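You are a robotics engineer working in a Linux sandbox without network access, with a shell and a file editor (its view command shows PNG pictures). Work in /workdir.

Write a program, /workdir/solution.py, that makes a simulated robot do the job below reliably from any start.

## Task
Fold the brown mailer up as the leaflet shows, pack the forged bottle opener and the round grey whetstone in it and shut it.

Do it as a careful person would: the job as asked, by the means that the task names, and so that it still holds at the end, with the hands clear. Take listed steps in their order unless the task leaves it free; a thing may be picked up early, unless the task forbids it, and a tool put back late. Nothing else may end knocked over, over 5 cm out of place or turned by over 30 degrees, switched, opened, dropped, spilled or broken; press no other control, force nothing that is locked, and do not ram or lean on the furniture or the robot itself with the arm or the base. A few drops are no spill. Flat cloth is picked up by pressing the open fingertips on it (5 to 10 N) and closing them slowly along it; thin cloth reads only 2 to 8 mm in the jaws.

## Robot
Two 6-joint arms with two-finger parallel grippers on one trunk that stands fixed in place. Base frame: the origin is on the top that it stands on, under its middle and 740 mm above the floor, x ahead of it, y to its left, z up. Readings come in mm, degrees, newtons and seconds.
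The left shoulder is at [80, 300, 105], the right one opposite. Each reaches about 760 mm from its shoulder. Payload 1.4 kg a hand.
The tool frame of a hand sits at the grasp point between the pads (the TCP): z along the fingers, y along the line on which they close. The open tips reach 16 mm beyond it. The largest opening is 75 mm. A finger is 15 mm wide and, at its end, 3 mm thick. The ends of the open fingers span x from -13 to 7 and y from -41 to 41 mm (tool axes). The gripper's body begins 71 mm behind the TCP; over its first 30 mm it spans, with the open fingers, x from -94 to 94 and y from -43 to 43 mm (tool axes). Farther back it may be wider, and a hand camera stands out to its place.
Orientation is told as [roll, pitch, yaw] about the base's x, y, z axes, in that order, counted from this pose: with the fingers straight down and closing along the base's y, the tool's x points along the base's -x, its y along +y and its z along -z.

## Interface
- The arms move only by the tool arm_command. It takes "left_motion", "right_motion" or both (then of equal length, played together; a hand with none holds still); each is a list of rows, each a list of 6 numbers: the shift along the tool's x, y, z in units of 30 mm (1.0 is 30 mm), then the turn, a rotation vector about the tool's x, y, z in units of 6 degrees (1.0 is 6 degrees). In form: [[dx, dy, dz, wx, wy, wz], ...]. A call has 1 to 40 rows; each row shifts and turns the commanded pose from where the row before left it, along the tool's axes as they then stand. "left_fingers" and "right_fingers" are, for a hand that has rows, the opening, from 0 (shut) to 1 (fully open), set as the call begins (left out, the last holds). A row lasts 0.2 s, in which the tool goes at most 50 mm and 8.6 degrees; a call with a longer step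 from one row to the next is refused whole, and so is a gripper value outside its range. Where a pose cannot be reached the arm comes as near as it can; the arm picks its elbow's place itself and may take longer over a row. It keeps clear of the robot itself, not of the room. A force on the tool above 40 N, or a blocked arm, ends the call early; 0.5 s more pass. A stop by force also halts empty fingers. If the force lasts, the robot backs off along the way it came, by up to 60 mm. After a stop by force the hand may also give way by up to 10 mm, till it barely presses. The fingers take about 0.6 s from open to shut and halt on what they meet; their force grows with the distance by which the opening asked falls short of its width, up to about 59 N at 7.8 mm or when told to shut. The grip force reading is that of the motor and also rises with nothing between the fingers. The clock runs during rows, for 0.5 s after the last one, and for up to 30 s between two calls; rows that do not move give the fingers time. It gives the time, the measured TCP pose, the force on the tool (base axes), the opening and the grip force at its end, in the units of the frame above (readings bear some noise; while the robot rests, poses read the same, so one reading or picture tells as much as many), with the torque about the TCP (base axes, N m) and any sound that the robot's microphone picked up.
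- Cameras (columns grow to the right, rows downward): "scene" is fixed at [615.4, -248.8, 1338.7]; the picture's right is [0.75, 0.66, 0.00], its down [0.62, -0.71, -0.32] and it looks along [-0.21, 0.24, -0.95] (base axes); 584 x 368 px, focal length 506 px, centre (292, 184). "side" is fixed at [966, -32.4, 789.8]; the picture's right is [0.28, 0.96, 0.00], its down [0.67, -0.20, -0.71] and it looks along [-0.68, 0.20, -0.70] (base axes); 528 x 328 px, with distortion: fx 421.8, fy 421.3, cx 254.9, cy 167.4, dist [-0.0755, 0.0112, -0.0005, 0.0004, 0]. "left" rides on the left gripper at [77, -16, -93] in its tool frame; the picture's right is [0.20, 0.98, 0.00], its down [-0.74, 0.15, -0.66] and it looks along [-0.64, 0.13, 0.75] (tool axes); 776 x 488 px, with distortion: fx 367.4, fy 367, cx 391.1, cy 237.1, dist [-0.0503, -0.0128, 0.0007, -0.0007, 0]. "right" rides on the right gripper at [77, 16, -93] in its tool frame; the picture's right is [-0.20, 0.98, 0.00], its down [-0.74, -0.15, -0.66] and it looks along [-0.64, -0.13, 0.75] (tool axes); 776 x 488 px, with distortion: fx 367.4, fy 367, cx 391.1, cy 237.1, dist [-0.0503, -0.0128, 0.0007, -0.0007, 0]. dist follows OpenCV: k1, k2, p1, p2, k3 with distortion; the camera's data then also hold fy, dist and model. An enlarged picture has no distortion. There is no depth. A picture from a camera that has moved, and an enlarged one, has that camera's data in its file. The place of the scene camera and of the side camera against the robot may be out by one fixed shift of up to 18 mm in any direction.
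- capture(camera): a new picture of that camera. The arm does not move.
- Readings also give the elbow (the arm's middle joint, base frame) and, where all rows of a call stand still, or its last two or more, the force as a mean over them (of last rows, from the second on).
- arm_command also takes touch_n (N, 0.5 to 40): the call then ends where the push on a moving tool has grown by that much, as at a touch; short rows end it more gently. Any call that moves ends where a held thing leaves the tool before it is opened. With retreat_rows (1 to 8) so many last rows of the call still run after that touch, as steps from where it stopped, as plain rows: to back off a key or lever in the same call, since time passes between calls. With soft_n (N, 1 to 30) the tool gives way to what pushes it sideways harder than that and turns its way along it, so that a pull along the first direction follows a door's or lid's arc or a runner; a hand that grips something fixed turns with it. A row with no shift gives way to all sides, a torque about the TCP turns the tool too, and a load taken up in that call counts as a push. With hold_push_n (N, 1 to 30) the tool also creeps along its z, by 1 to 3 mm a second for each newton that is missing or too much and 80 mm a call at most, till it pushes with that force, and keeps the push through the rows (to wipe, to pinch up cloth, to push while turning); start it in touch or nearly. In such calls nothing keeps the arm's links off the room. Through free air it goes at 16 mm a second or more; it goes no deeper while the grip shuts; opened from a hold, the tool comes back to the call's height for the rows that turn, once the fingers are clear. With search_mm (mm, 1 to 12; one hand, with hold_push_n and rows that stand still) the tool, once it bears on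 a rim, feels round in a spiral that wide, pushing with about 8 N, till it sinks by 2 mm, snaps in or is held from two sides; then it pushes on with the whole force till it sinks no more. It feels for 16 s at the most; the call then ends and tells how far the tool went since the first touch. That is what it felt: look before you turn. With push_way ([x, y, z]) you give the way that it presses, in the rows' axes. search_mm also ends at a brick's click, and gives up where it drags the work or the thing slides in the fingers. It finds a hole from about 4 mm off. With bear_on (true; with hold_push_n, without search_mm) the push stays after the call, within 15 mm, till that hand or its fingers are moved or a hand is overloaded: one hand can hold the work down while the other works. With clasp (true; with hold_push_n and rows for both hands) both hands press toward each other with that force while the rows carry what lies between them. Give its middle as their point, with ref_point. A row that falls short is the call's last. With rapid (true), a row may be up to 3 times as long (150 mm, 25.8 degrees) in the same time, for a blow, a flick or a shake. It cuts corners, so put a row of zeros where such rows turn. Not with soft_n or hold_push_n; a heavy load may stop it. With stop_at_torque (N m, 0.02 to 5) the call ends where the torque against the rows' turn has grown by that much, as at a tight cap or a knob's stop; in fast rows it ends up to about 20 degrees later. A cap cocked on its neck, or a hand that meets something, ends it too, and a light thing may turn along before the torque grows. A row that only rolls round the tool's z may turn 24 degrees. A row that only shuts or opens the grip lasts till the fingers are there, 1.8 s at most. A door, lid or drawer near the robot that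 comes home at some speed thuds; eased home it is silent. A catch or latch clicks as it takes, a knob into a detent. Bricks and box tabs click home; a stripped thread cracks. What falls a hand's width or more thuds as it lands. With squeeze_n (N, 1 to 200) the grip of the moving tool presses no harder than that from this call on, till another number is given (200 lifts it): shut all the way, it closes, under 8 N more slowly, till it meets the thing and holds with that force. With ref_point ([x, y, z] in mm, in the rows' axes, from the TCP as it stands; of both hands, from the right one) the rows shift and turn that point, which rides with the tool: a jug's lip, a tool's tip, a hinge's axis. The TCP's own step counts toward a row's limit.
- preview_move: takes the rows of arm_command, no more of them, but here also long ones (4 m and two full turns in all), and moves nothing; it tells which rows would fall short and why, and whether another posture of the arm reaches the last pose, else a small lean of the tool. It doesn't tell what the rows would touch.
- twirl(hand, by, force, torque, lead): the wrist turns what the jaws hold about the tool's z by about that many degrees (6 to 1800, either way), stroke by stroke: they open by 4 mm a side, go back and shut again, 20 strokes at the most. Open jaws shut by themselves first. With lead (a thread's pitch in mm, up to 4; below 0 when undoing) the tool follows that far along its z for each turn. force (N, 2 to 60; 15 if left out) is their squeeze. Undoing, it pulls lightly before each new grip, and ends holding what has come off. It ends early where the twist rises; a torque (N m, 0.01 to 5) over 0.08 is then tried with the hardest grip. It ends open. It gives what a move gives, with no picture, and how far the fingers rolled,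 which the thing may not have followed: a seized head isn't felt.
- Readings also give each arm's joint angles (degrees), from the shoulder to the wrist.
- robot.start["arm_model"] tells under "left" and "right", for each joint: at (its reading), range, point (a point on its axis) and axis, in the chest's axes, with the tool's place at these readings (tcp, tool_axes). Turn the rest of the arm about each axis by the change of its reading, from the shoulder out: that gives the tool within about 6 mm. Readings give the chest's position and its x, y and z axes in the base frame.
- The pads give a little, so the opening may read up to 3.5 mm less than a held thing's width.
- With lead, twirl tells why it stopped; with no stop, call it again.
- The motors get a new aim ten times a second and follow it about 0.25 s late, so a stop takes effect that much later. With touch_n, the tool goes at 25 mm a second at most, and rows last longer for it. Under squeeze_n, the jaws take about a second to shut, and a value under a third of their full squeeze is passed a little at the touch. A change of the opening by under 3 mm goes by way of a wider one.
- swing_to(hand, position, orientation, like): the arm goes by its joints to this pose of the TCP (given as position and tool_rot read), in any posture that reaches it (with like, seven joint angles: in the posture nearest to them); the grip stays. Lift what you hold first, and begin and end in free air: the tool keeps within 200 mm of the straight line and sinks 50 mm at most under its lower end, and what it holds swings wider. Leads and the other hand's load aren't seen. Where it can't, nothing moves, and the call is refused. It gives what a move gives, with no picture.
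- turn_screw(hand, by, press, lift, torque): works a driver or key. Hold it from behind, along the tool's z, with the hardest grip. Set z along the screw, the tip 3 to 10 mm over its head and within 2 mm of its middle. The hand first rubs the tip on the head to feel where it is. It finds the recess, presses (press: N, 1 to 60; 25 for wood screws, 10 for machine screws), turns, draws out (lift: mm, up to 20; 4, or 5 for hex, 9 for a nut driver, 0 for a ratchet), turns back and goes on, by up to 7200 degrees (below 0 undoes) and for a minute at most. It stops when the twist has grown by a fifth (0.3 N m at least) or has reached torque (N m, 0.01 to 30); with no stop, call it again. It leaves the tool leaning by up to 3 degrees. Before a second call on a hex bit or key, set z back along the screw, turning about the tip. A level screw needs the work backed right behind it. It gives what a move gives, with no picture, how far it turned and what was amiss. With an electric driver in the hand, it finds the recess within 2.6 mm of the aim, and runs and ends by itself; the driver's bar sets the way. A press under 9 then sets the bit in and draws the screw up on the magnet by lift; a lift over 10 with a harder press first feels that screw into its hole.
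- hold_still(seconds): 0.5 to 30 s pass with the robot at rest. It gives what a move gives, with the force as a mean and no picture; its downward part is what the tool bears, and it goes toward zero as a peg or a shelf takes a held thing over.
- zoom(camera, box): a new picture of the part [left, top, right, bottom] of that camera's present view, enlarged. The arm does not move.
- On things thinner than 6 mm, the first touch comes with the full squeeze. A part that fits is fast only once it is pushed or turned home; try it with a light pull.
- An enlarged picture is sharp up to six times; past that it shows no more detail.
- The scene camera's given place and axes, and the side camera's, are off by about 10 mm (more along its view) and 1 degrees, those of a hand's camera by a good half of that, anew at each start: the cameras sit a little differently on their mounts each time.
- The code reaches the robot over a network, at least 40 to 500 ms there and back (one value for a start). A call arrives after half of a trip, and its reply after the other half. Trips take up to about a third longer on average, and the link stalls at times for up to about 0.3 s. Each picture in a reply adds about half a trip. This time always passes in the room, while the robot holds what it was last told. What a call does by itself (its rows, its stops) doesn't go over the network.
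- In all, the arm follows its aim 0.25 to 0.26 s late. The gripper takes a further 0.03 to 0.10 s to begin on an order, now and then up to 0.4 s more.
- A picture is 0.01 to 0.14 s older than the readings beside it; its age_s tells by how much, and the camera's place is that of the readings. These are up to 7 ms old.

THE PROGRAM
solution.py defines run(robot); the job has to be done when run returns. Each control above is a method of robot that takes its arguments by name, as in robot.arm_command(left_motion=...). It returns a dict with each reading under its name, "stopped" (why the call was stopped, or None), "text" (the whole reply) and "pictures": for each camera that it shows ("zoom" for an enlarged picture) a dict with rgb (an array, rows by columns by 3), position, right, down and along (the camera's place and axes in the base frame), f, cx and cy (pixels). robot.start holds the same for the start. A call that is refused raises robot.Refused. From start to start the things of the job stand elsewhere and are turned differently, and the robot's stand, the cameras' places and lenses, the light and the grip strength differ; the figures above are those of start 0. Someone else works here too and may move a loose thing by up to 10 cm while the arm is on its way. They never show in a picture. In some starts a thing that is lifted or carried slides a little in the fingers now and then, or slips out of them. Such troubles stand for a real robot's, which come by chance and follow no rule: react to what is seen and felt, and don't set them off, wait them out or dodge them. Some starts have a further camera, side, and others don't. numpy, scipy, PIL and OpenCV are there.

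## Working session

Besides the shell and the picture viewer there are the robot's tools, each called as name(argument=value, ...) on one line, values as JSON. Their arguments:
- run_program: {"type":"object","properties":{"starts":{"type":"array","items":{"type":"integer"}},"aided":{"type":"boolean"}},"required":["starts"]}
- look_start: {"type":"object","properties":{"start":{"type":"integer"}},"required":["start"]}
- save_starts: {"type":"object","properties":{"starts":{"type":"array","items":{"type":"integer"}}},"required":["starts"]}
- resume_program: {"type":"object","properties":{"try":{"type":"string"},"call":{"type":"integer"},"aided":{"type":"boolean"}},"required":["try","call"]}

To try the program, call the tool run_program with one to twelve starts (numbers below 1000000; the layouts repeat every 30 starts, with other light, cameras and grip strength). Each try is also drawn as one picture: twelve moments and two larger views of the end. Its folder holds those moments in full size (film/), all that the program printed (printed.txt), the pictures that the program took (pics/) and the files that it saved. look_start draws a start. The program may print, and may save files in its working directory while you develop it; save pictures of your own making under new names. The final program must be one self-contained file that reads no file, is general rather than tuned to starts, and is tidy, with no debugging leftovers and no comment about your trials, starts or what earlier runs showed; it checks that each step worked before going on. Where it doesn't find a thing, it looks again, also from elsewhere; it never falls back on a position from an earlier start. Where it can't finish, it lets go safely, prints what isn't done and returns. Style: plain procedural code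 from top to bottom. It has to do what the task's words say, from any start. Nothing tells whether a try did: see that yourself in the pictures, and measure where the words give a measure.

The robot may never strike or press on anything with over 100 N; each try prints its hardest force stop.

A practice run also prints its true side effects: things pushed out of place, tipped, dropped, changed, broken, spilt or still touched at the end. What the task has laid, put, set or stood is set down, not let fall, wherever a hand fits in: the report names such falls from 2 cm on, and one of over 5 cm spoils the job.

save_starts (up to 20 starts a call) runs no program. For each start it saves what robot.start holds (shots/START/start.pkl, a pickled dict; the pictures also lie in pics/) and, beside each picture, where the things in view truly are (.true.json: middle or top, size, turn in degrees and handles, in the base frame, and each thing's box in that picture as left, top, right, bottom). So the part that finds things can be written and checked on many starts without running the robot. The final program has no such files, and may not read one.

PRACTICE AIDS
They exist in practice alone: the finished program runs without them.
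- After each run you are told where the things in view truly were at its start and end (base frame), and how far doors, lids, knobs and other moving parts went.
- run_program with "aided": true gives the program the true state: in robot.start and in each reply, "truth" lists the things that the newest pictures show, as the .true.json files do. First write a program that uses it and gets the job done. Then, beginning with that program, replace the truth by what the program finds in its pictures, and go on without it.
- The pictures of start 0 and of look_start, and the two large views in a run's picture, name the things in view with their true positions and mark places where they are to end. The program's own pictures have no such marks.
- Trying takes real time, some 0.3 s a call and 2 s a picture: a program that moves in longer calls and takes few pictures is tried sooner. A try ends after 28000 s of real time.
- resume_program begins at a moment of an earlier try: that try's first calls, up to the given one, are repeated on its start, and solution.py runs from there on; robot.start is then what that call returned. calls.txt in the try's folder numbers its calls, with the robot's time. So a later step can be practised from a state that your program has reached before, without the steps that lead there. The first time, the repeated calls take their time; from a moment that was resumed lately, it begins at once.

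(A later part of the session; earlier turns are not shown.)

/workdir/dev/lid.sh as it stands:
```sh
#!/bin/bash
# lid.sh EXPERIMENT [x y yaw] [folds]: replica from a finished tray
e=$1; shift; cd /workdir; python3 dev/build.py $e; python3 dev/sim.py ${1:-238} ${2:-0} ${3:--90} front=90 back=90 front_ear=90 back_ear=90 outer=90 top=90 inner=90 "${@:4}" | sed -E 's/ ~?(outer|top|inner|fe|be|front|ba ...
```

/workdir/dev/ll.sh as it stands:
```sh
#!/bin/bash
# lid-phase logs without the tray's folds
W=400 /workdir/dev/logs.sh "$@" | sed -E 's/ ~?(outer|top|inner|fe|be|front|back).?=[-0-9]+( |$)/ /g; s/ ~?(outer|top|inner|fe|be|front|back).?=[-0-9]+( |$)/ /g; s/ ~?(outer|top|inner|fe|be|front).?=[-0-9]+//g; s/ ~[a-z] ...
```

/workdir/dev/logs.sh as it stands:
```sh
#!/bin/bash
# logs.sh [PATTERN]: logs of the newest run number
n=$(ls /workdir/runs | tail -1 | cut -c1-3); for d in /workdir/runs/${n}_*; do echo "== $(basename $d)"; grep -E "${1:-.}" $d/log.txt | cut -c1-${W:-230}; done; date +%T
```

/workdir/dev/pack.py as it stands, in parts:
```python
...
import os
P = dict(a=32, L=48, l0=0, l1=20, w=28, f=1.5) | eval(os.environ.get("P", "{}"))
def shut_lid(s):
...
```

```bash
cd /workdir; cat dev/dbg.py; cat dev/sim.py; ls runs | tail -8; ls runs/055_start26 | head -30
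```

```text
# ---- development only ----
import builtins, pickle, copy, base64, zlib, time as _time
np.set_printoptions(precision=1, suppress=True, linewidth=220)
_LOG = open('log.txt', 'w'); _D = {'n': 0, 'log': [], 'truth': {}, 'looks': 0}
def print(*a): builtins.print(*a, file=_LOG, flush=True)
def _note(r):
    for t in r.get('truth') or []: _D['truth'][t['name'].replace('brown mailer ', '')] = dict(t, n=_D['n'])
_call = call
def call(name, **a):
    r = _call(name, **a); _D['n'] += 1; _note(r)
    rem = [l for l in r['text'].split('\n') if l and not l.startswith(('time', 'left_', 'right_', 'chest', 'left joints', 'right joints'))] if name == 'arm_command' else []
    if rem: print('   REMARK', _D['n'], rem)
    _D['log'].append([_D['n'], name, {k: v for k, v in r.items() if k != 'pictures'}, snap()])
    if len(_D['log']) % 10 == 0: dump()
    return r
def snap(): return copy.deepcopy({k: v for k, v in state.items() if k != 'robot'} | {'reply': {k: v for k, v in state['reply'].items() if k not in ('pictures', 'truth', 'arm_model')}})
def dump(): pickle.dump(_D['log'], open('log.pkl', 'wb'))
TN = {'front wall': 'front', 'back wall': 'back', 'lid': 'lid', 'tuck flap': 'tuck'}
for _s, _t in (('right', '+'), ('left', '-')):
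    for _a, _b in (('outer wall', 'outer'), ('wall top', 'top'), ('inner wall', 'inner'), ('front ear', 'front ear'), ('back ear', 'back ear'), ('lid wing', 'wing')):
        TN[_s + ' ' + _a] = _b + _t
def true_folds(): return {TN[k]: t['now'] for k, t in _D['truth'].items() if k in TN}
def true_box(): b = _D['truth']['brown mailer']; return np.array([*b['centre'][:2], b['yaw']])
def say(tag='', *hands):
    out = [tag, '#%d' % _D['n'], 't%.0f' % state['reply']['time']]
    for h in hands:
        p, r = hand_pose(h); out += [h[0].upper(), p.round().astype(int), 'w%.0f' % width(h), 'off', (p - hand_goal(h)).round().astype(int)]
    if 'brown mailer' in _D['truth']:
        b = _D['truth']['brown mailer']
        out += ['| box', true_box().astype(int), b['centre'][2], b['tilt'], ' '.join('%s%s=%.0f' % ('' if t['n'] == _D['n'] else '~', TN[k].replace('front ear', 'fe').replace('back ear', 'be'), t['now']) for k, t in _D['truth'].items() if k in TN and abs(t['now']) > 0.9)]
    print(*out)
def mark(name): _D['log'][-1][3] = snap(); print('MARK', name, _D['n']); dump()
def restore(robot, blob):
    _D['n'], s, _D['truth'] = pickle.loads(zlib.decompress(base64.b64decode(blob))); state.update(s); state['robot'] = robot
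_look = look
def look(hand, *a, **k):
    fit = _look(hand, *a, **k)
    _D['log'][-1][3] = snap()
    if fit is None: print('   look', hand, _D['n'], 'FAILED'); return None
    im = fit['camera']['rgb'][:, :, ::-1].copy()
    for u, g in zip(*fit['marks']): cv2.circle(im, (int(round(u[0] * 16)), int(round(u[1] * 16))), 18, (0, 255, 0) if g else (0, 0, 255), -1, cv2.LINE_AA, 4)
    cv2.putText(im, '%d %s' % (_D['n'], hand), (5, 24), 0, 0.8, (0, 255, 255), 2); cv2.imwrite('fit_%03d.jpg' % _D['n'], im)
    loose = (a[0] if a else k.get('loose')) or {}
    print('   look', hand, _D['n'], 'good', fit['good'], '%.2f' % fit['share'], 'chg', fit['change'][:6], 'box', state['belief'][:3], 'dq', offsets(hand), ' '.join('%s=%.0f(%.0f)' % (n, fit['folds'][n], s) for n, s in zip(loose, fit['sd'][6:])))
    return fit
def shot(*a, **k): pass
def force(h):
    q = joints_now(h); dq = state['goal'][h] + state['extra'][h] - q
    return box_frame()[1].T @ np.linalg.lstsq(np.degrees(jacobian(h, q, TIP)[:3]).T[:5] / STIFFNESS[:5, None], np.radians(dq)[:5], rcond=None)[0]
def fine(t):
    F = true_folds()
    if 'top' + t in F: print('       ', ' '.join('%s=%.1f' % (k, F[k + t]) for k in ('outer', 'top', 'inner')), 'grip', state['reply'][HAND[1 if t == '+' else -1] + '_grip_force'], state['reply'][HAND[1 if t == '+' else -1] + '_width'])
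"""My own rough replica (measured sizes, guessed card law) for checking motions: sim.py [x y yaw] [fold=deg ...]"""
import sys,os,time,pickle,numpy as np,cv2,mujoco
from scipy.spatial.transform import Rotation as Ro
from scipy.spatial import ConvexHull
os.chdir('/workdir/tmp'); G={}
exec(compile(open(os.environ.get('SOL','/workdir/solution.py')).read(),'solution','exec'),G)
PANELS,NAMES,SIDE,FINGER,forward,inverse=[G[k] for k in('PANELS','NAMES','SIDE','FINGER','forward','inverse')]
sys.path.insert(0,'/workdir/dev'); import selfc; MARGIN=selfc.make(G)
R0=np.diag([-1.,1,-1]); MU=float(os.environ.get('MU',1.2)); KC=float(os.environ.get('KC',.7)); MT=float(os.environ.get('MT',.33))
def f(v): return ' '.join('%.6g'%x for x in np.ravel(v))
def bx(x0,x1,y0,y1,z0,z1): return np.array([(x,y,z) for x in(x0,x1) for y in(y0,y1) for z in(z0,z1)],float)
def cyl(a,b,r,n=10):
    a,b=np.array(a,float),np.array(b,float); d=(b-a)/np.linalg.norm(b-a); u=np.cross(d,[.3,.5,.8]); u/=np.linalg.norm(u); v=np.cross(d,u)
    return np.array([p+r*(np.cos(t)*u+np.sin(t)*v) for p in(a,b) for t in np.arange(n)*2*np.pi/n])
GEO={}; assets=[]
def geom(name,P,col,extra=''):
    GEO[name]=(P,col); assets.append(f'<mesh name="{name}" vertex="{f(P/1000)}"/>'); return f'<geom name="{name}" type="mesh" mesh="{name}" {extra}/>'
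def inert(m,p=(0,0,0),i=1e-3): return f'<inertial mass="{m}" pos="{f(p)}" diaginertia="{i} {i} {i}"/>'
def arm(h):
    s=SIDE[h]; c=(90,90,100) if s>0 else (110,90,70); E=f'contype="{2 if s>0 else 4}" conaffinity="{13 if s>0 else 11}" priority="1" friction="{MU} .005 .0001"'
    fl=np.radians([.33,.75,.5,.33,.5,.5])*[80,80,80,10,10,10]; dm=[5,5,5,1,1,1]
    J=lambda i,ax:f'<joint name="{h}{i}" axis="{f(ax)}" damping="{dm[i]}" frictionloss="{fl[i]}" armature="{.03 if i<3 else .005}" solreffriction=".004 1" solimpfriction=".99 .999 .001"/>'
    fo=252.24*np.array([-np.sin(np.radians(13.76)),0,np.cos(np.radians(13.76))]); fing=''
    for sd in(-1,1):
        S=G['finger_points'](0,sd); gs=''.join(geom(f'{h} finger{sd} {i}',np.r_[S[i],S[i+1]],c,E) for i in range(len(S)-1))+geom(f'{h} finger{sd} root',bx(-85,10,0,sd*26,-71,-57),c,E)
        fing+=f'<body name="{h}f{sd}" gravcomp="1">{inert(.07,i=1e-4)}<joint name="{h}f{sd}" type="slide" axis="0 {sd} 0" range="0 .0375" damping="30" armature=".3" solreflimit=".004 1"/>{gs}</body>'
    hand=geom(h+' rail',bx(-94,10,-43,43,-92,-71),c,E)+geom(h+' motor',cyl((-44,0,-90),(-44,0,-195),30),c,E)+geom(h+' camera',bx(70,104,-16*s-17,-16*s+17,-122,-86),c,E)+geom(h+' stalk',cyl((-20,0,-122),(80,-16*s,-112),9,6),c,E)
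    return f'''<body gravcomp="1" pos="{f([.06,.3*s,.105])}">{inert(.5)}{J(0,(0,0,-s))}{geom(h+' base',cyl((0,0,-100),(0,0,35),50),c,'contype="0" conaffinity="9"')}
<body gravcomp="1" pos=".02 0 0">{inert(1.4,(0,0,.13),.01)}{J(1,(0,1,0))}{geom(h+' upper',cyl((0,0,0),(0,0,290),40),(200,200,200),E)}
<body gravcomp="1" pos="0 0 .264">{inert(1,fo/2000,.006)}{J(2,(0,1,0))}{geom(h+' fore',cyl((-50,0,0),fo*1.1,33),(200,200,200),E)}
<body gravcomp="1" pos="{f(fo/1000)}">{inert(.45,(0,0,.05))}{J(3,(0,1,0))}{geom(h+' wrist',cyl((0,0,-20),(0,0,74),36),c,E)}{geom(h+' wrist motor',cyl((-100,0,74),(30,0,74),30),c,E)}
<body gravcomp="1" pos="0 0 .074">{inert(.35)}{J(4,(-s,0,0))}
<body gravcomp="1">{inert(.1)}{J(5,(0,0,-s))}<body name="{h}" gravcomp="1" pos=".0441 0 .1659">{inert(.6,(-.03,0,-.1))}{hand}{fing}</body></body></body></body></body></body></body>'''
def panel(n,origin):
    par,(px,py),(dx,dy),out=PANELS[n]; o=np.array([px,py,1.5]) if par else np.array([0,0,1.5]); out=np.array(out,float)
    P=np.array([(x,y,z) for x,y in out for z in(0,3)])-o; a=ConvexHull(out).volume
    j=f'<joint name="{n}" axis="{dy} {-dx} 0" stiffness="{KC*hl(n)/1000}" damping="{.06*KC*hl(n)/1000}" armature="2e-5" frictionloss="{.12*hl(n)/1000}" range="{-5 if n=="lid" else -12} {175 if n[-4:-1] in ("ear","ing") or n=="tuck" else 140}" solreffriction=".004 1" solimpfriction=".99 .999 .001" solreflimit=".004 1"/>' if par else '<freejoint name="box"/>'
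    col=(215,165,110) if n[:3] in('bas','lid','out') else (225,140,90) if 'ear' in n or 'wing' in n else (195,170,120)
    if not par: j+='<geom name="sole" type="box" size=".0983 .054 .0016" mass="1e-4" contype="0" conaffinity="8"/>'
    return f'<body name="{n}" pos="{f((o-origin)/1000)}">{j}{geom(n,P,col,f"""mass="{a*8e-7}" contype="1" conaffinity="15" """)}'+''.join(panel(k,o) for k in NAMES if PANELS[k][0]==n)+'</body>'
def hl(n): return {'fro':190,'bac':190,'lid':175,'tuc':165,'out':105,'top':99,'inn':98,'win':92}[n[:3]] if 'ear' not in n else 53
THINGS=[('opener',bx(-66,66,-9,9,-8.5,8.5),(50,50,50)),('stone',cyl((0,0,-8.5),(0,0,8.5),27.5,14),(170,170,170))]
body=arm('left')+arm('right')+panel('base',np.zeros(3))+''.join(f'<body name="{n}" pos="{-.3} {.2*i-.1} .009"><freejoint name="{n}"/>{geom(n,P,c,"""mass=".1" contype="1" conaffinity="15" """)}</body>' for i,(n,P,c) in enumerate(THINGS))
post=geom('post',cyl((10,0,4),(10,0,25),55),(60,60,90),'contype="8" conaffinity="7"')+geom('pole',cyl((10,0,25),(10,0,700),16),(60,60,90),'contype="8" conaffinity="7"')
act=''.join(f'<position name="{h}{i}" joint="{h}{i}" kp="{80 if i<3 else 10}"/>' for h in SIDE for i in range(6))+''.join(f'<position name="{h}f" joint="{h}f1" kp="30000" forcerange="-100 100"/>' for h in SIDE)
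ex=''.join(f'<exclude body1="{a}" body2="{b}"/>' for t in'+-' for a,b in(('outer'+t,'inner'+t),('base','inner'+t)))
m=mujoco.MjModel.from_xml_string(f'''<mujoco><option timestep=".002" integrator="implicitfast" cone="elliptic" impratio="10"/><default><geom friction="{MT} .005 .0001" solref=".004 1" solimp=".95 .99 .001"/></default>
<asset>{''.join(assets)}</asset><worldbody><geom name="table" type="plane" size="2 2 .1" contype="8" conaffinity="7"/>{post}{body}</worldbody><contact>{ex}</contact>
<equality>{''.join(f'<joint joint1="{h}f1" joint2="{h}f-1" solref=".004 1" solimp=".99 .999 .001"/>' for h in SIDE)}</equality><actuator>{act}</actuator></mujoco>''')
d=mujoco.MjData(m); QA={h:[m.joint(f'{h}{i}').qposadr[0] for i in range(6)] for h in SIDE}; HI=[m.joint(n).qposadr[0] for n in NAMES[1:]]
FACES={}
for n,(P,c) in GEO.items():
    H=ConvexHull(P); F={}
    for s_,e in zip(H.simplices,H.equations): F.setdefault(tuple(np.round(e,3)),set()).update(s_)
    FACES[n]=[(np.array(e[:3]),list(i)) for e,i in F.items()]
def render(eye,at,size=(400,280),span=420,label=''):
    eye,at=np.array(eye,float),np.array(at,float); a=at-eye; D=np.linalg.norm(a); a/=D; r=np.cross(a,[0,0,1]); r/=np.linalg.norm(r); M=np.stack([r,np.cross(a,r),a]); W,H=size; fo=W*D/span
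    im=np.full((H,W,3),235,np.uint8); Z=np.zeros((H,W))
    for n,(P,c) in GEO.items():
        b=m.geom(n).bodyid[0]; R=d.xmat[b].reshape(3,3); Q=(P@R.T+d.xpos[b]*1000-eye)@M.T
        if Q[:,2].min()<50: continue
        U=Q[:,:2]/Q[:,2:]*fo+[W/2,H/2]
        for nn,i in FACES[n]:
            N=M@R@nn; k=N@Q[i[0]]
            if k>=0: continue
            x0,y0=np.maximum(U[i].min(0).astype(int)-1,0); x1,y1=np.minimum(U[i].max(0).astype(int)+2,[W,H])
            if x1<=x0 or y1<=y0: continue
            mk=np.zeros((y1-y0,x1-x0),np.uint8); hull=cv2.convexHull(np.round((U[i]-[x0,y0])*16).astype(np.int32)); cv2.fillConvexPoly(mk,hull,1,8,4); cv2.polylines(mk,[hull],True,2,1,8,4)
            iz=np.minimum((N[0]*(np.arange(x0,x1)-W/2)[None]/fo+N[1]*(np.arange(y0,y1)-H/2)[:,None]/fo+N[2])/k,1/Q[i,2].min())
            ok=(mk>0)&(iz>Z[y0:y1,x0:x1]); Z[y0:y1,x0:x1][ok]=iz[ok]; sh=.65+.35*abs((R@nn)@[.3,.4,.87])
            im[y0:y1,x0:x1][ok]=(np.array(c[::-1])*sh*np.where(mk[ok]==2,.6,1)[:,None]).astype(np.uint8)
    cv2.putText(im,label,(4,16),0,.5,(0,0,200),1); return im
class Sim:
    class Refused(Exception): pass
    def __init__(s,box,folds={}):
        s.cmd={}; s.open={h:.0375 for h in SIDE}; s.sq={h:59 for h in SIDE}; f0=np.array([folds.get(n,0.) for n in NAMES[1:]]); s.rest=np.maximum(f0-7,0); s.peak=np.where(f0>0,(f0+1)/.6,0); s.shots=[]; s.latched={}; s.hits={}
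        for h in SIDE:
            q=np.array([0,24.8,75,80,90,0.]); d.qpos[QA[h]]=np.radians(q-[0,0,0,0,90,0]); s.cmd[h]=forward(h,q)
            for sd in(1,-1): d.joint(f'{h}f{sd}').qpos=.0375
        s.q={h:d.qpos[QA[h]].copy() for h in SIDE}; d.qpos[HI]=np.radians(f0)
        d.joint('box').qpos=[box[0]/1000,box[1]/1000,.0015,np.cos(np.radians(box[2]/2)),0,0,np.sin(np.radians(box[2]/2))]; mujoco.mj_forward(m,d); s.start=s.reply()
    def folds(s): return dict(zip(NAMES[1:],np.degrees(d.qpos[HI])))
    def box(s): R=d.body('base').xmat.reshape(3,3); return np.r_[d.body('base').xpos[:2]*1000,np.degrees(np.arctan2(R[1,0],R[0,0]))],np.degrees(np.arccos(min(R[2,2],1)))
    def reply(s):
        r={'time':d.time,'stopped':None,'text':'','pictures':{}}
        for h in SIDE:
            r[h+'_position']=d.body(h).xpos*1000; r[h+'_tool_rot']=Ro.from_matrix(d.body(h).xmat.reshape(3,3)@R0).as_euler('xyz',degrees=True)
            r[h+'_joint angles']=np.insert(np.degrees(d.qpos[QA[h]])+[0,0,0,0,90,0],2,0); r[h+'_width']=round(max(d.joint(h+'f1').qpos[0]*2000,0),1); r[h+'_grip_force']=0
        b,t=s.box(); F=s.folds()
        r['truth']=[{'name':'brown mailer','centre':[*b[:2],round(d.body('base').xpos[2]*1000)],'yaw':b[2],'tilt':round(t)}]+[{'name':k,'now':F[v]} for k,v in G['TN'].items()]
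        return r
    def tick(s,goal):
        for h in SIDE:
            s.q[h]+=(goal[h]-s.q[h])*.12; i=m.actuator(h+'0').id; d.ctrl[i:i+6]=s.q[h]; a=m.actuator(h+'f'); c=d.ctrl[a.id] if d.time else .0375
            d.ctrl[a.id]=c+np.clip((s.open[h] or -.004)-c,-.0012,.0012); a.forcerange=[-2*s.sq[h],100]
        th=np.degrees(d.qpos[HI]); want=.6*th-6; s.rest=np.maximum(s.rest,want*.8); s.rest+=np.maximum(want-s.rest,0)*.02/3
        s.peak=np.maximum(s.peak,th)
        for i,n in enumerate(NAMES[1:]):
            if not any(i in ii for ii in s.latched.values()): m.jnt_stiffness[m.joint(n).id]=.88*hl(n)/1000/np.radians(max(.46*s.peak[i]+7,14))
        for t in'+-':
            ii=[NAMES.index(k+t)-1 for k in('outer','top','inner')]; P=d.body('inner'+t); e=d.body('base').xmat.reshape(3,3).T@(P.xpos+P.xmat.reshape(3,3)@[float(t+'.0564'),0,0]-d.body('base').xpos)*1000
            if t not in s.latched and abs(e[0])>89 and abs(e[0])<96 and e[2]<4.5 and th[ii[2]]>40:
                s.latched[t]=ii; G['print']('   SIM click',t)
                for i in ii: m.joint(NAMES[i+1]).stiffness=5
        if len(s.latched)==2:
            s.latched['tray']=[i for i,n in enumerate(NAMES[1:]) if n[:3] not in('lid','tuc','win')]
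            for i in s.latched['tray']: j=m.joint(NAMES[i+1]); j.stiffness=20; j.damping=.3; j.armature=2e-3; m.geom(NAMES[i+1]).contype=0; m.geom(NAMES[i+1]).conaffinity=7
            m.geom('base').contype=0; m.geom('base').conaffinity=7
        for ii in s.latched.values(): s.rest[ii]=90
        m.qpos_spring[HI]=np.radians(s.rest); mujoco.mj_step(m,d,10)
        for i,c in enumerate(d.contact):
            a,b=m.geom(c.geom1).name,m.geom(c.geom2).name; ra,rb=a.startswith(('left','right')),b.startswith(('left','right'))
            if ra or rb:
                if not ra: a,b=b,a
                F=np.zeros(6); mujoco.mj_contactForce(m,d,i,F)
                if F[0]>.05: k=(a,b); s.hits[k]=max(s.hits.get(k,0),F[0])
    def run(s,T):
        goal={h:np.radians(inverse(h,*s.cmd[h])[0]-[0,0,0,0,90,0]) for h in SIDE}; old=getattr(s,'goal',goal); n=int(round(T/.02))
        for i in range(n): s.tick({h:old[h]+(goal[h]-old[h])*min((i+1)/10,1) for h in SIDE})
        s.goal=goal
    def arm_command(s,**k):
        s.hits={}; s.run(.2); worst=(99,'')
        for h in SIDE:
            if h+'_fingers' in k: s.open[h]=k[h+'_fingers']*.0375
            if 'squeeze_n' in k and h+'_motion' in k: s.sq[h]=min(k['squeeze_n'],59)
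        for i in range(len(k.get('left_motion') or k['right_motion'])):
            for h in SIDE:
                if h+'_motion' in k: r=np.array(k[h+'_motion'][i]); p,R=s.cmd[h]; s.cmd[h]=(p+R@r[:3]*30,R@Ro.from_rotvec(np.radians(r[3:]*6)).as_matrix())
            s.run(.2); worst=min(worst,MARGIN(*[inverse(h,*s.cmd[h])[0] for h in SIDE]))
        if worst[0]<15: G['print']('   SIM SELF %.0f %s'%worst)
        s.run(.7 if 'squeeze_n' not in k else 2)
        bad={f'{a}/{b}':round(float(v),1) for(a,b),v in s.hits.items() if 'finger' not in a or b.startswith(('left','right','po')) or (b=='table' and a[-1]!='0') or os.environ.get('ALL')}
        if bad: G['print']('   SIM HIT',bad)
        return s.reply()
    def hold_still(s,seconds): s.run(seconds); return s.reply()
    def capture(s,camera): s.run(.2); return {'text':''}
    def shot(s,label,eye=(250,-600,450),at=(0,0,50),span=480):
        b,_=s.box(); B=G['spin']((0,0,1),b[2]); c=np.r_[b[:2],0]; s.shots.append(render(c+B@eye,c+B@at,span=span,label=str(label)))
def look(h,loose=None,**k):
    G['call']('capture',camera=h); st=G['state']; st['belief'][:3]=S.box()[0]+rng.normal(0,NOISE,3)*[1,1,.3]; F=S.folds()
    st['folds']={**st['folds'],**{n:F[n]+rng.normal(0,NOISE*2) for n in loose or {}}}; return {'good':200,'share':.8}
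if __name__=='__main__':
    a=[x for x in sys.argv[1:] if '=' not in x]; NOISE=float(os.environ.get('NOISE',0)); rng=np.random.default_rng(int(os.environ.get('SEED',0)))
    F={}
    for x in sys.argv[1:]:
        if '=' in x: k,v=x.split('='); F.update({n:float(v) for n in NAMES if n==k or n[:-1]==k.replace('_',' ') or n==k.replace('_',' ')})
    S=Sim([float(x) for x in a],F); G.update(look=look,picture=lambda c:None,find_blank=lambda *a:(S.box()[0],.8),find_mount=lambda h:True,shot=S.shot,BLOB=None,SIM=S,dump=lambda:0); t=time.time(); G['run'](S)
    print(open('log.txt').read(),'sim %.0f s, real %.0f s'%(d.time,time.time()-t))
    if S.shots:
        c=3 if len(S.shots)<=9 else 4; I=S.shots+[S.shots[0]*0]*(-len(S.shots)%c); cv2.imwrite('s.png',np.vstack([np.hstack(I[i:i+c]) for i in range(0,len(I),c)]))
048_start26
049_start26
050_start26
051_start26
052_start26
053_start26
054_start26
055_start26
calls.txt
film
film.png
fit_274.jpg
fit_281.jpg
fit_294.jpg
fit_301.jpg
fit_308.jpg
fit_321.jpg
fit_328.jpg
fit_331.jpg
fit_339.jpg
fit_345.jpg
fit_347.jpg
log.pkl
log.txt
pics
printed.txt
solution.py
```

```bash
cd /workdir; cat runs/055_start26/printed.txt | head -40; for mu in 0.55 1.2; do MU=$mu MT=.27 P="dict(a=32,L=50,l0=-6,l1=20,w=30,f=1.5)" dev/lid.sh e28 215 0 -90 wing=92 tuck=69 | cut -c1-150; done
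```

```text
over #4 t5 R [ 90  10 205] w22 off [0 0 0] | box [215   0 -90] 2 0 ~tuck=66 ~wing+=90 ~wing-=90
lid 0 #6 t10 R [  1  48 168] w22 off [ 1 -3  2] | box [215   0 -89] 2 0 lid=1 tuck=77 wing+=89 wing-=89
lid 10 #7 t12 R [  1  32 164] w22 off [1 0 2] | box [215   0 -89] 2 0 lid=9 tuck=78 wing+=89 wing-=89
lid 20 #8 t14 R [  0  14 156] w22 off [0 0 1] | box [215   0 -89] 2 0 lid=19 tuck=79 wing+=88 wing-=88
lid 30 #9 t15 R [  0  -3 145] w22 off [ 0 -2  0] | box [215   0 -89] 2 0 lid=30 tuck=79 wing+=88 wing-=88
lid 40 #10 t17 R [  0 -16 134] w22 off [ 0 -1  1] | box [215   0 -89] 2 0 lid=40 tuck=77 wing+=89 wing-=89
lid 50 #11 t19 R [  0 -28 119] w22 off [ 0 -2  0] | box [215   0 -89] 2 0 lid=52 tuck=74 wing+=89 wing-=89
backed #14 t24 L [ 5 60 42] w0 off [0 1 0] | box [215   0 -89] 2 0 lid=52 tuck=73 wing+=89 wing-=89
wide #16 t27 R [  2 -35 110] w72 off [2 1 0] | box [208   0 -90] 2 0 lid=47 tuck=69 wing+=89 wing-=89
pinch #17 t29 R [  3 -34 102] w59 off [ 3 -4 -3] | box [208   0 -90] 2 0 lid=53 tuck=79 wing+=89 wing-=89
pinch #18 t32 R [  3 -32 100] w51 off [ 3 -7 -4] | box [210   0 -90] 2 0 lid=56 tuck=85 wing+=89 wing-=89
pinch #19 t35 R [  3 -31  97] w43 off [  3 -10  -5] | box [211  -1 -89] 2 0 lid=58 tuck=94 wing+=89 wing-=89
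pinch #20 t37 R [  4 -29  96] w37 off [  4 -12  -5] | box [212  -1 -89] 2 0 lid=59 tuck=103 wing+=89 wing-=89
pinch #21 t40 R [  4 -26  96] w30 off [  4 -12  -5] | box [214  -2 -88] 2 0 lid=60 tuck=115 wing+=89 wing-=89
lid 58 #22 t41 R [  4 -28  93] w31 off [ 4 -7 -1] | box [214  -2 -88] 2 0 lid=62 tuck=115 wing+=89 wing-=89
lid 65 #23 t43 R [  3 -30  86] w31 off [ 3 -6  0] | box [214  -2 -88] 2 0 lid=68 tuck=113 wing+=89 wing-=89
lid 72 #24 t44 R [  3 -33  78] w31 off [ 3 -5 -1] | box [214  -2 -88] 2 0 lid=75 tuck=110 wing+=89 wing-=89
opened #25 t47 R [  4 -45  68] w70 off [ 4  1 -3] | box [203  -1 -87] 2 0 lid=73 tuck=102 wing+=89 wing-=89
lid 78 3 #27 t52 R [  4 -47  62] w70 off [ 4  1 -2] | box [203  -1 -87] 2 0 lid=79 tuck=99 wing+=89 wing-=89
lid 84 3 #28 t53 R [  4 -48  55] w70 off [ 4  1 -2] | box [203  -1 -87] 2 0 lid=87 tuck=93 wing+=89 wing-=89
lid 90 3 #29 t54 R [  4 -48  49] w70 off [ 4  2 -1] | box [203  -1 -87] 2 0 lid=93 tuck=87 wing+=89 wing-=89
lid 90 6 #30 t55 R [  4 -48  49] w70 off [ 4  2 -1] | box [203  -1 -87] 2 0 lid=93 tuck=87 wing+=89 wing-=89
MARK shut 31
free #33 t69 R [118  -3 149] w70 off [ 0  0 -1] | box [203  -1 -87] 2 0 ~lid=92 ~tuck=88 ~wing+=89 ~wing-=89
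free #35 t89 R [118  -2 150] w70 off [0 1 0] | box [203  -1 -87] 2 0 ~lid=90 ~tuck=90 ~wing+=89 ~wing-=89
 sim 89 s, real 4 s
over #4 t5 R [ 90  10 205] w22 off [0 0 0] | box [215   0 -90] 2 0 ~tuck=66 ~wing+=90 ~wing-=90
lid 0 #6 t10 R [  1  48 168] w22 off [ 1 -3  2] | box [215   0 -89] 2 0 lid=1 tuck=77 wing+=89 wing-=89
lid 10 #7 t12 R [  1  32 164] w22 off [1 0 2] | box [215   0 -89] 2 0 lid=9 tuck=78 wing+=89 wing-=89
lid 20 #8 t14 R [  0  14 156] w22 off [0 0 1] | box [215   0 -89] 2 0 lid=19 tuck=79 wing+=88 wing-=88
lid 30 #9 t15 R [  0  -3 145] w22 off [ 0 -2  0] | box [215   0 -89] 2 0 lid=30 tuck=79 wing+=88 wing-=88
lid 40 #10 t17 R [  0 -17 134] w22 off [ 0 -1  2] | box [215   0 -89] 2 0 lid=40 tuck=73 wing+=89 wing-=89
lid 50 #11 t19 R [  0 -29 119] w22 off [ 0 -2  0] | box [215   0 -89] 2 0 lid=52 tuck=70 wing+=89 wing-=89
backed #14 t24 L [ 5 60 42] w0 off [0 1 0] | box [215   0 -89] 2 0 lid=52 tuck=70 wing+=89 wing-=89
wide #16 t27 R [  2 -37 111] w72 off [ 2 -2  1] | box [211   0 -90] 2 0 lid=50 tuck=69 wing+=89 wing-=89
pinch #17 t29 R [  3 -34 102] w59 off [ 3 -4 -3] | box [208   0 -90] 2 0 lid=53 tuck=79 wing+=89 wing-=89
pinch #18 t32 R [  3 -31 100] w51 off [ 3 -6 -3] | box [210   0 -90] 2 0 lid=54 tuck=88 wing+=89 wing-=89
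pinch #19 t35 R [  2 -28  99] w43 off [ 2 -8 -3] | box [209   0 -90] 2 0 lid=55 tuck=102 wing+=89 wing-=89
pinch #20 t37 R [  2 -25  99] w37 off [ 2 -8 -3] | box [210   0 -90] 2 0 lid=54 tuck=115 wing+=89 wing-=89
pinch #21 t40 R [  2 -21 100] w30 off [ 2 -7 -2] | box [210   0 -90] 2 0 lid=53 tuck=129 wing+=89 wing-=89
lid 58 #22 t41 R [  1 -22  97] w31 off [ 1 -2  3] | box [210   0 -90] 2 0 lid=55 tuck=129 wing+=89 wing-=89
lid 65 #23 t43 R [  1 -24  92] w31 off [1 0 6] | box [210   0 -90] 2 0 lid=59 tuck=129 wing+=89 wing-=89
lid 72 #24 t44 R [  0 -26  86] w31 off [0 1 7] | box [210   0 -90] 2 0 lid=65 tuck=129 wing+=89 wing-=89
opened #25 t47 R [  1 -43  72] w70 off [1 3 1] | box [207   0 -90] 2 0 lid=69 tuck=103 wing+=89 wing-=89
lid 78 3 #27 t52 R [  1 -46  64] w70 off [1 2 0] | box [206   0 -90] 2 0 lid=77 tuck=100 wing+=89 wing-=89
lid 84 3 #28 t53 R [  1 -48  57] w70 off [1 2 0] | box [206   0 -90] 2 0 lid=85 tuck=95 wing+=89 wing-=89
lid 90 3 #29 t54 R [  1 -48  50] w70 off [1 2 0] | box [206   0 -90] 2 0 lid=92 tuck=88 wing+=89 wing-=89
lid 90 6 #30 t55 R [  1 -48  49] w70 off [ 1  2 -1] | box [206   0 -90] 2 0 lid=93 tuck=87 wing+=89 wing-=89
MARK shut 31
free #33 t69 R [119   0 149] w70 off [ 0  0 -1] | box [206   0 -90] 2 0 ~lid=91 ~tuck=89 ~wing+=89 ~wing-=89
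free #35 t89 R [119   0 150] w70 off [0 1 0] | box [206   0 -90] 2 0 ~lid=83 ~tuck=96 ~wing+=89 ~wing-=89
 sim 89 s, real 4 s
```

```bash
cd /workdir; sed -i 's/^P = dict(a=32, L=48, l0=0, l1=20, w=28, f=1.5)/P = dict(a=32, L=50, l0=-6, l1=20, w=30, f=1.5)/' dev/pack.py; python3 dev/build.py e28 055_start26:345
```

```text
055_start26 call 345 capture
```

resume_program(try="055_start26", call=345, aided=true)

```text
start 26: the program ran to its end; ended at 687 s after 36 calls; force stops 0; side effects: none; picture: runs/056_start26/film.png
truly, at the start (base frame, mm): brown mailer middle [181.0, 28.0, 2.0], turned 66.0 degrees; forged bottle opener middle [218.0, -428.0, 9.0], turned -115.0 degrees; brown mailer inside top [177.0, 30.0, 3.0], turned 66.0 degrees; round grey whetstone middle [204.0, 360.0, 9.0], turned 132.0 degrees; brown mailer right inner wall middle [260.0, 204.0, 2.0], turned to 0.0 degrees (shut 90.0, open 0.0); brown mailer right wall top middle [247.0, 175.0, 2.0], turned to 0.0 degrees (shut 90.0, open 0.0); brown mailer right front ear middle [302.0, 103.0, 2.0], turned to -0.0 degrees (shut 90.0, open 0.0); brown mailer right outer wall middle [233.0, 145.0, 2.0], turned to -0.0 degrees (shut 90.0, open 0.0); brown mailer right back ear middle [155.0, 169.0, 2.0], turned to 0.0 degrees (shut 90.0, open 0.0); brown mailer front wall middle [255.0, -5.0, 2.0], turned to -0.0 degrees (shut 90.0, open 0.0); brown mailer right lid wing middle [77.0, 194.0, 2.0], turned to 0.0 degrees (shut 90.0, open 0.0); brown mailer left front ear middle [206.0, -112.0, 2.0], turned to -0.0 degrees (shut 90.0, open 0.0); brown mailer left inner wall middle [101.0, -148.0, 2.0], turned to 0.0 degrees (shut 90.0, open 0.0); brown mailer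 back wall middle [106.0, 62.0, 2.0], turned to -0.0 degrees (shut 90.0, open 0.0); brown mailer left wall top middle [115.0, -118.0, 2.0], turned to 0.0 degrees (shut 90.0, open 0.0); brown mailer left outer wall middle [128.0, -89.0, 2.0], turned to -0.0 degrees (shut 90.0, open 0.0)
truly, at the end (base frame, mm): brown mailer middle [191.0, -4.0, 2.0], turned -93.0 degrees; forged bottle opener middle [218.0, -428.0, 9.0], turned -115.0 degrees; round grey whetstone middle [204.0, 360.0, 9.0], turned 132.0 degrees; brown mailer right wall top middle [185.0, -99.0, 60.0], turned to 92.7 degrees (shut 90.0, open 0.0); brown mailer right lid wing middle [186.0, -90.0, 37.0], turned to 91.9 degrees (shut 90.0, open 0.0); brown mailer left wall top middle [196.0, 91.0, 60.0], turned to 93.1 degrees (shut 90.0, open 0.0); brown mailer right outer wall middle [185.0, -102.0, 31.0], turned to 89.5 degrees (shut 90.0, open 0.0); brown mailer right inner wall middle [186.0, -95.0, 31.0], turned to 86.7 degrees (shut 90.0, open 0.0); brown mailer left outer wall middle [196.0, 95.0, 31.0], turned to 89.5 degrees (shut 90.0, open 0.0); brown mailer left lid wing middle [196.0, 82.0, 37.0], turned to 92.3 degrees (shut 90.0, open 0.0); brown mailer left inner wall middle [196.0, 88.0, 31.0], turned to 86.2 degrees (shut 90.0, open 0.0); brown mailer lid middle [191.0, -4.0, 59.0], turned to 90.5 degrees (shut 90.0, open 0.0); brown mailer back wall middle [242.0, -6.0, 31.0], turned to 91.3 degrees (shut 90.0, open 0.0); brown mailer tuck flap middle [141.0, -1.0, 31.0], turned to 89.1 degrees (shut 90.0, open 0.0); brown mailer front wall middle [138.0, -1.0, 31.0], turned to 89.0 degrees (shut 90.0, open 0.0); leaflet middle [-214.0, 56.0, 133.0], turned 86.0 degrees
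truly, parts that move: brown mailer right inner wall turns from 90 (shut) to 0 (open) degrees: 0 at the start, 0 to 86.7 on the way, 86.7 at the end; brown mailer right wall top turns from 90 (shut) to 0 (open) degrees: 0 at the start, 0 to 93 on the way, 92.7 at the end; brown mailer right front ear turns from 90 (shut) to 0 (open) degrees: -0 at the start, -0 to -0 on the way, -0 at the end; brown mailer right outer wall turns from 90 (shut) to 0 (open) degrees: -0 at the start, -0 to 89.5 on the way, 89.5 at the end; brown mailer right back ear turns from 90 (shut) to 0 (open) degrees: 0 at the start, 0 to 89.5 on the way, 89.5 at the end; brown mailer front wall turns from 90 (shut) to 0 (open) degrees: -0 at the start, -0 to 89.8 on the way, 89 at the end; brown mailer right lid wing turns from 90 (shut) to 0 (open) degrees: 0 at the start, 0 to 156.2 on the way, 91.9 at the end; brown mailer left front ear turns from 90 (shut) to 0 (open) degrees: -0 at the start, -0 to 89.5 on the way, 89.4 at the end
```

```bash
cd /workdir; dev/ll.sh | sed -E 's/ chg \[[^]]*\]//; s/ dq \[[^]]*\]//' | cut -c1-150
```

```text
== 056_start26
 look left 348 good 432 0.67 box [200.8 -3.2 -90.9] back=93(1) lid=-1(1) tuck=70(1)
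 look right 349 good 342 0.68 box [198.8 -3.1 -91.3] back=95(1) lid=-0(2) tuck=71(1)
over #349 t614 R [ 89 11 204] w22 off [ 0 0 -1] | box [203 -3 -93] 2.0 0 wing-=92 wing+=92 lid=3 tuck=69 
lid 0 #351 t620 R [ 2 48 170] w22 off [ 2 -2 5] | box [203 -3 -93] 6.0 5 wing-=92 wing+=92 lid=3 tuck=84 
lid 9 #352 t622 R [ 0 33 169] w22 off [0 1 8] | box [203 -3 -93] 2.0 0 wing-=92 wing+=92 lid=3 tuck=81 
lid 19 #353 t623 R [ 0 18 167] w22 off [ 0 3 12] | box [203 -3 -93] 2.0 0 wing-=92 wing+=92 lid=11 tuck=75 
lid 29 #354 t624 R [ -1 -2 159] w22 off [-1 -1 15] | box [203 -3 -93] 2.0 0 wing-=92 wing+=92 lid=24 tuck=75 
lid 39 #355 t626 R [ -2 -24 143] w22 off [-2 -9 12] | box [203 -3 -93] 2.0 0 wing-=92 wing+=92 lid=40 tuck=70 
lid 50 #356 t627 R [ -1 -31 124] w22 off [-1 -4 5] | box [213 -5 -94] 2.0 0 wing-=92 wing+=92 lid=53 tuck=69 
 look left 358 FAILED
backed #359 t632 L [ 5 75 46] w0 off [ 0 16 4] | box [213 -6 -93] 2.0 0 wing-=92 wing+=92 lid=53 tuck=69 
wide #361 t634 R [ 3 -36 108] w72 off [ 3 0 -2] | box [193 -5 -93] 2.0 0 wing-=92 wing+=92 lid=47 tuck=72 
pinch #362 t636 R [ 5 -34 104] w57 off [ 5 -4 -1] | box [193 -5 -93] 2.0 0 wing-=92 wing+=92 lid=50 tuck=86 
pinch #363 t636 R [ 5 -31 103] w49 off [ 5 -5 -1] | box [194 -5 -93] 2.0 0 wing-=92 wing+=92 lid=51 tuck=94 
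pinch #364 t637 R [ 5 -29 101] w43 off [ 5 -8 -1] | box [194 -5 -93] 2.0 0 wing-=92 wing+=92 lid=52 tuck=102 
pinch #365 t638 R [ 5 -26 101] w36 off [ 5 -8 0] | box [194 -5 -93] 2.0 0 wing-=92 wing+=92 lid=51 tuck=114 
 REMARK 366 ['stopped in row 2 (right hand): the held thing left the tool; the commanded pose is now the measured one']
pinch #367 t641 R [ 4 -15 98] w30 off [ 4 -1 -3] | box [196 -4 -93] 2.0 0 wing-=92 wing+=92 lid=50 tuck=134 
lid 58 #368 t642 R [ 3 -18 94] w30 off [3 3 1] | box [196 -4 -93] 2.0 0 wing-=92 wing+=92 lid=53 tuck=134 
lid 65 #369 t643 R [ 3 -21 89] w30 off [3 4 2] | box [196 -4 -93] 2.0 0 wing-=92 wing+=92 lid=59 tuck=133 
lid 72 #370 t644 R [ 3 -24 82] w30 off [3 4 4] | box [196 -4 -93] 2.0 0 wing-=92 wing+=92 lid=65 tuck=132 
opened #371 t646 R [ 3 -43 69] w70 off [ 3 3 -3] | box [191 -4 -93] 2.0 0 wing-=92 wing+=92 lid=68 tuck=104 
lid 78 3 #373 t650 R [ 4 -45 63] w70 off [ 4 4 -2] | box [191 -4 -93] 2.0 0 wing-=92 wing+=92 lid=74 tuck=101 
lid 84 3 #374 t651 R [ 3 -46 55] w70 off [ 3 4 -2] | box [191 -4 -93] 2.0 0 wing-=92 wing+=92 lid=83 tuck=96 
lid 90 3 #375 t652 R [ 3 -47 48] w70 off [ 3 4 -2] | box [191 -4 -93] 2.0 0 wing-=92 wing+=92 lid=91 tuck=89 
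lid 90 6 #376 t653 R [ 3 -47 47] w71 off [ 3 3 -3] | box [191 -4 -93] 2.0 0 wing-=92 wing+=92 lid=91 tuck=88 
MARK shut 377
 look left 379 good 318 0.81 box [198.8 -2.7 -91.3] lid=89(1)
free #379 t666 R [121 -10 151] w70 off [0 0 1] | box [191 -4 -93] 2.0 0 wing-=92 wing+=92 lid=90 
 look left 381 good 327 0.81 box [198.7 -2.7 -91.3] lid=89(1)
free #381 t687 R [120 -9 153] w70 off [0 1 3] | box [191 -4 -93] 2.0 0 wing-=92 wing+=92 lid=90 
23:27:57
```

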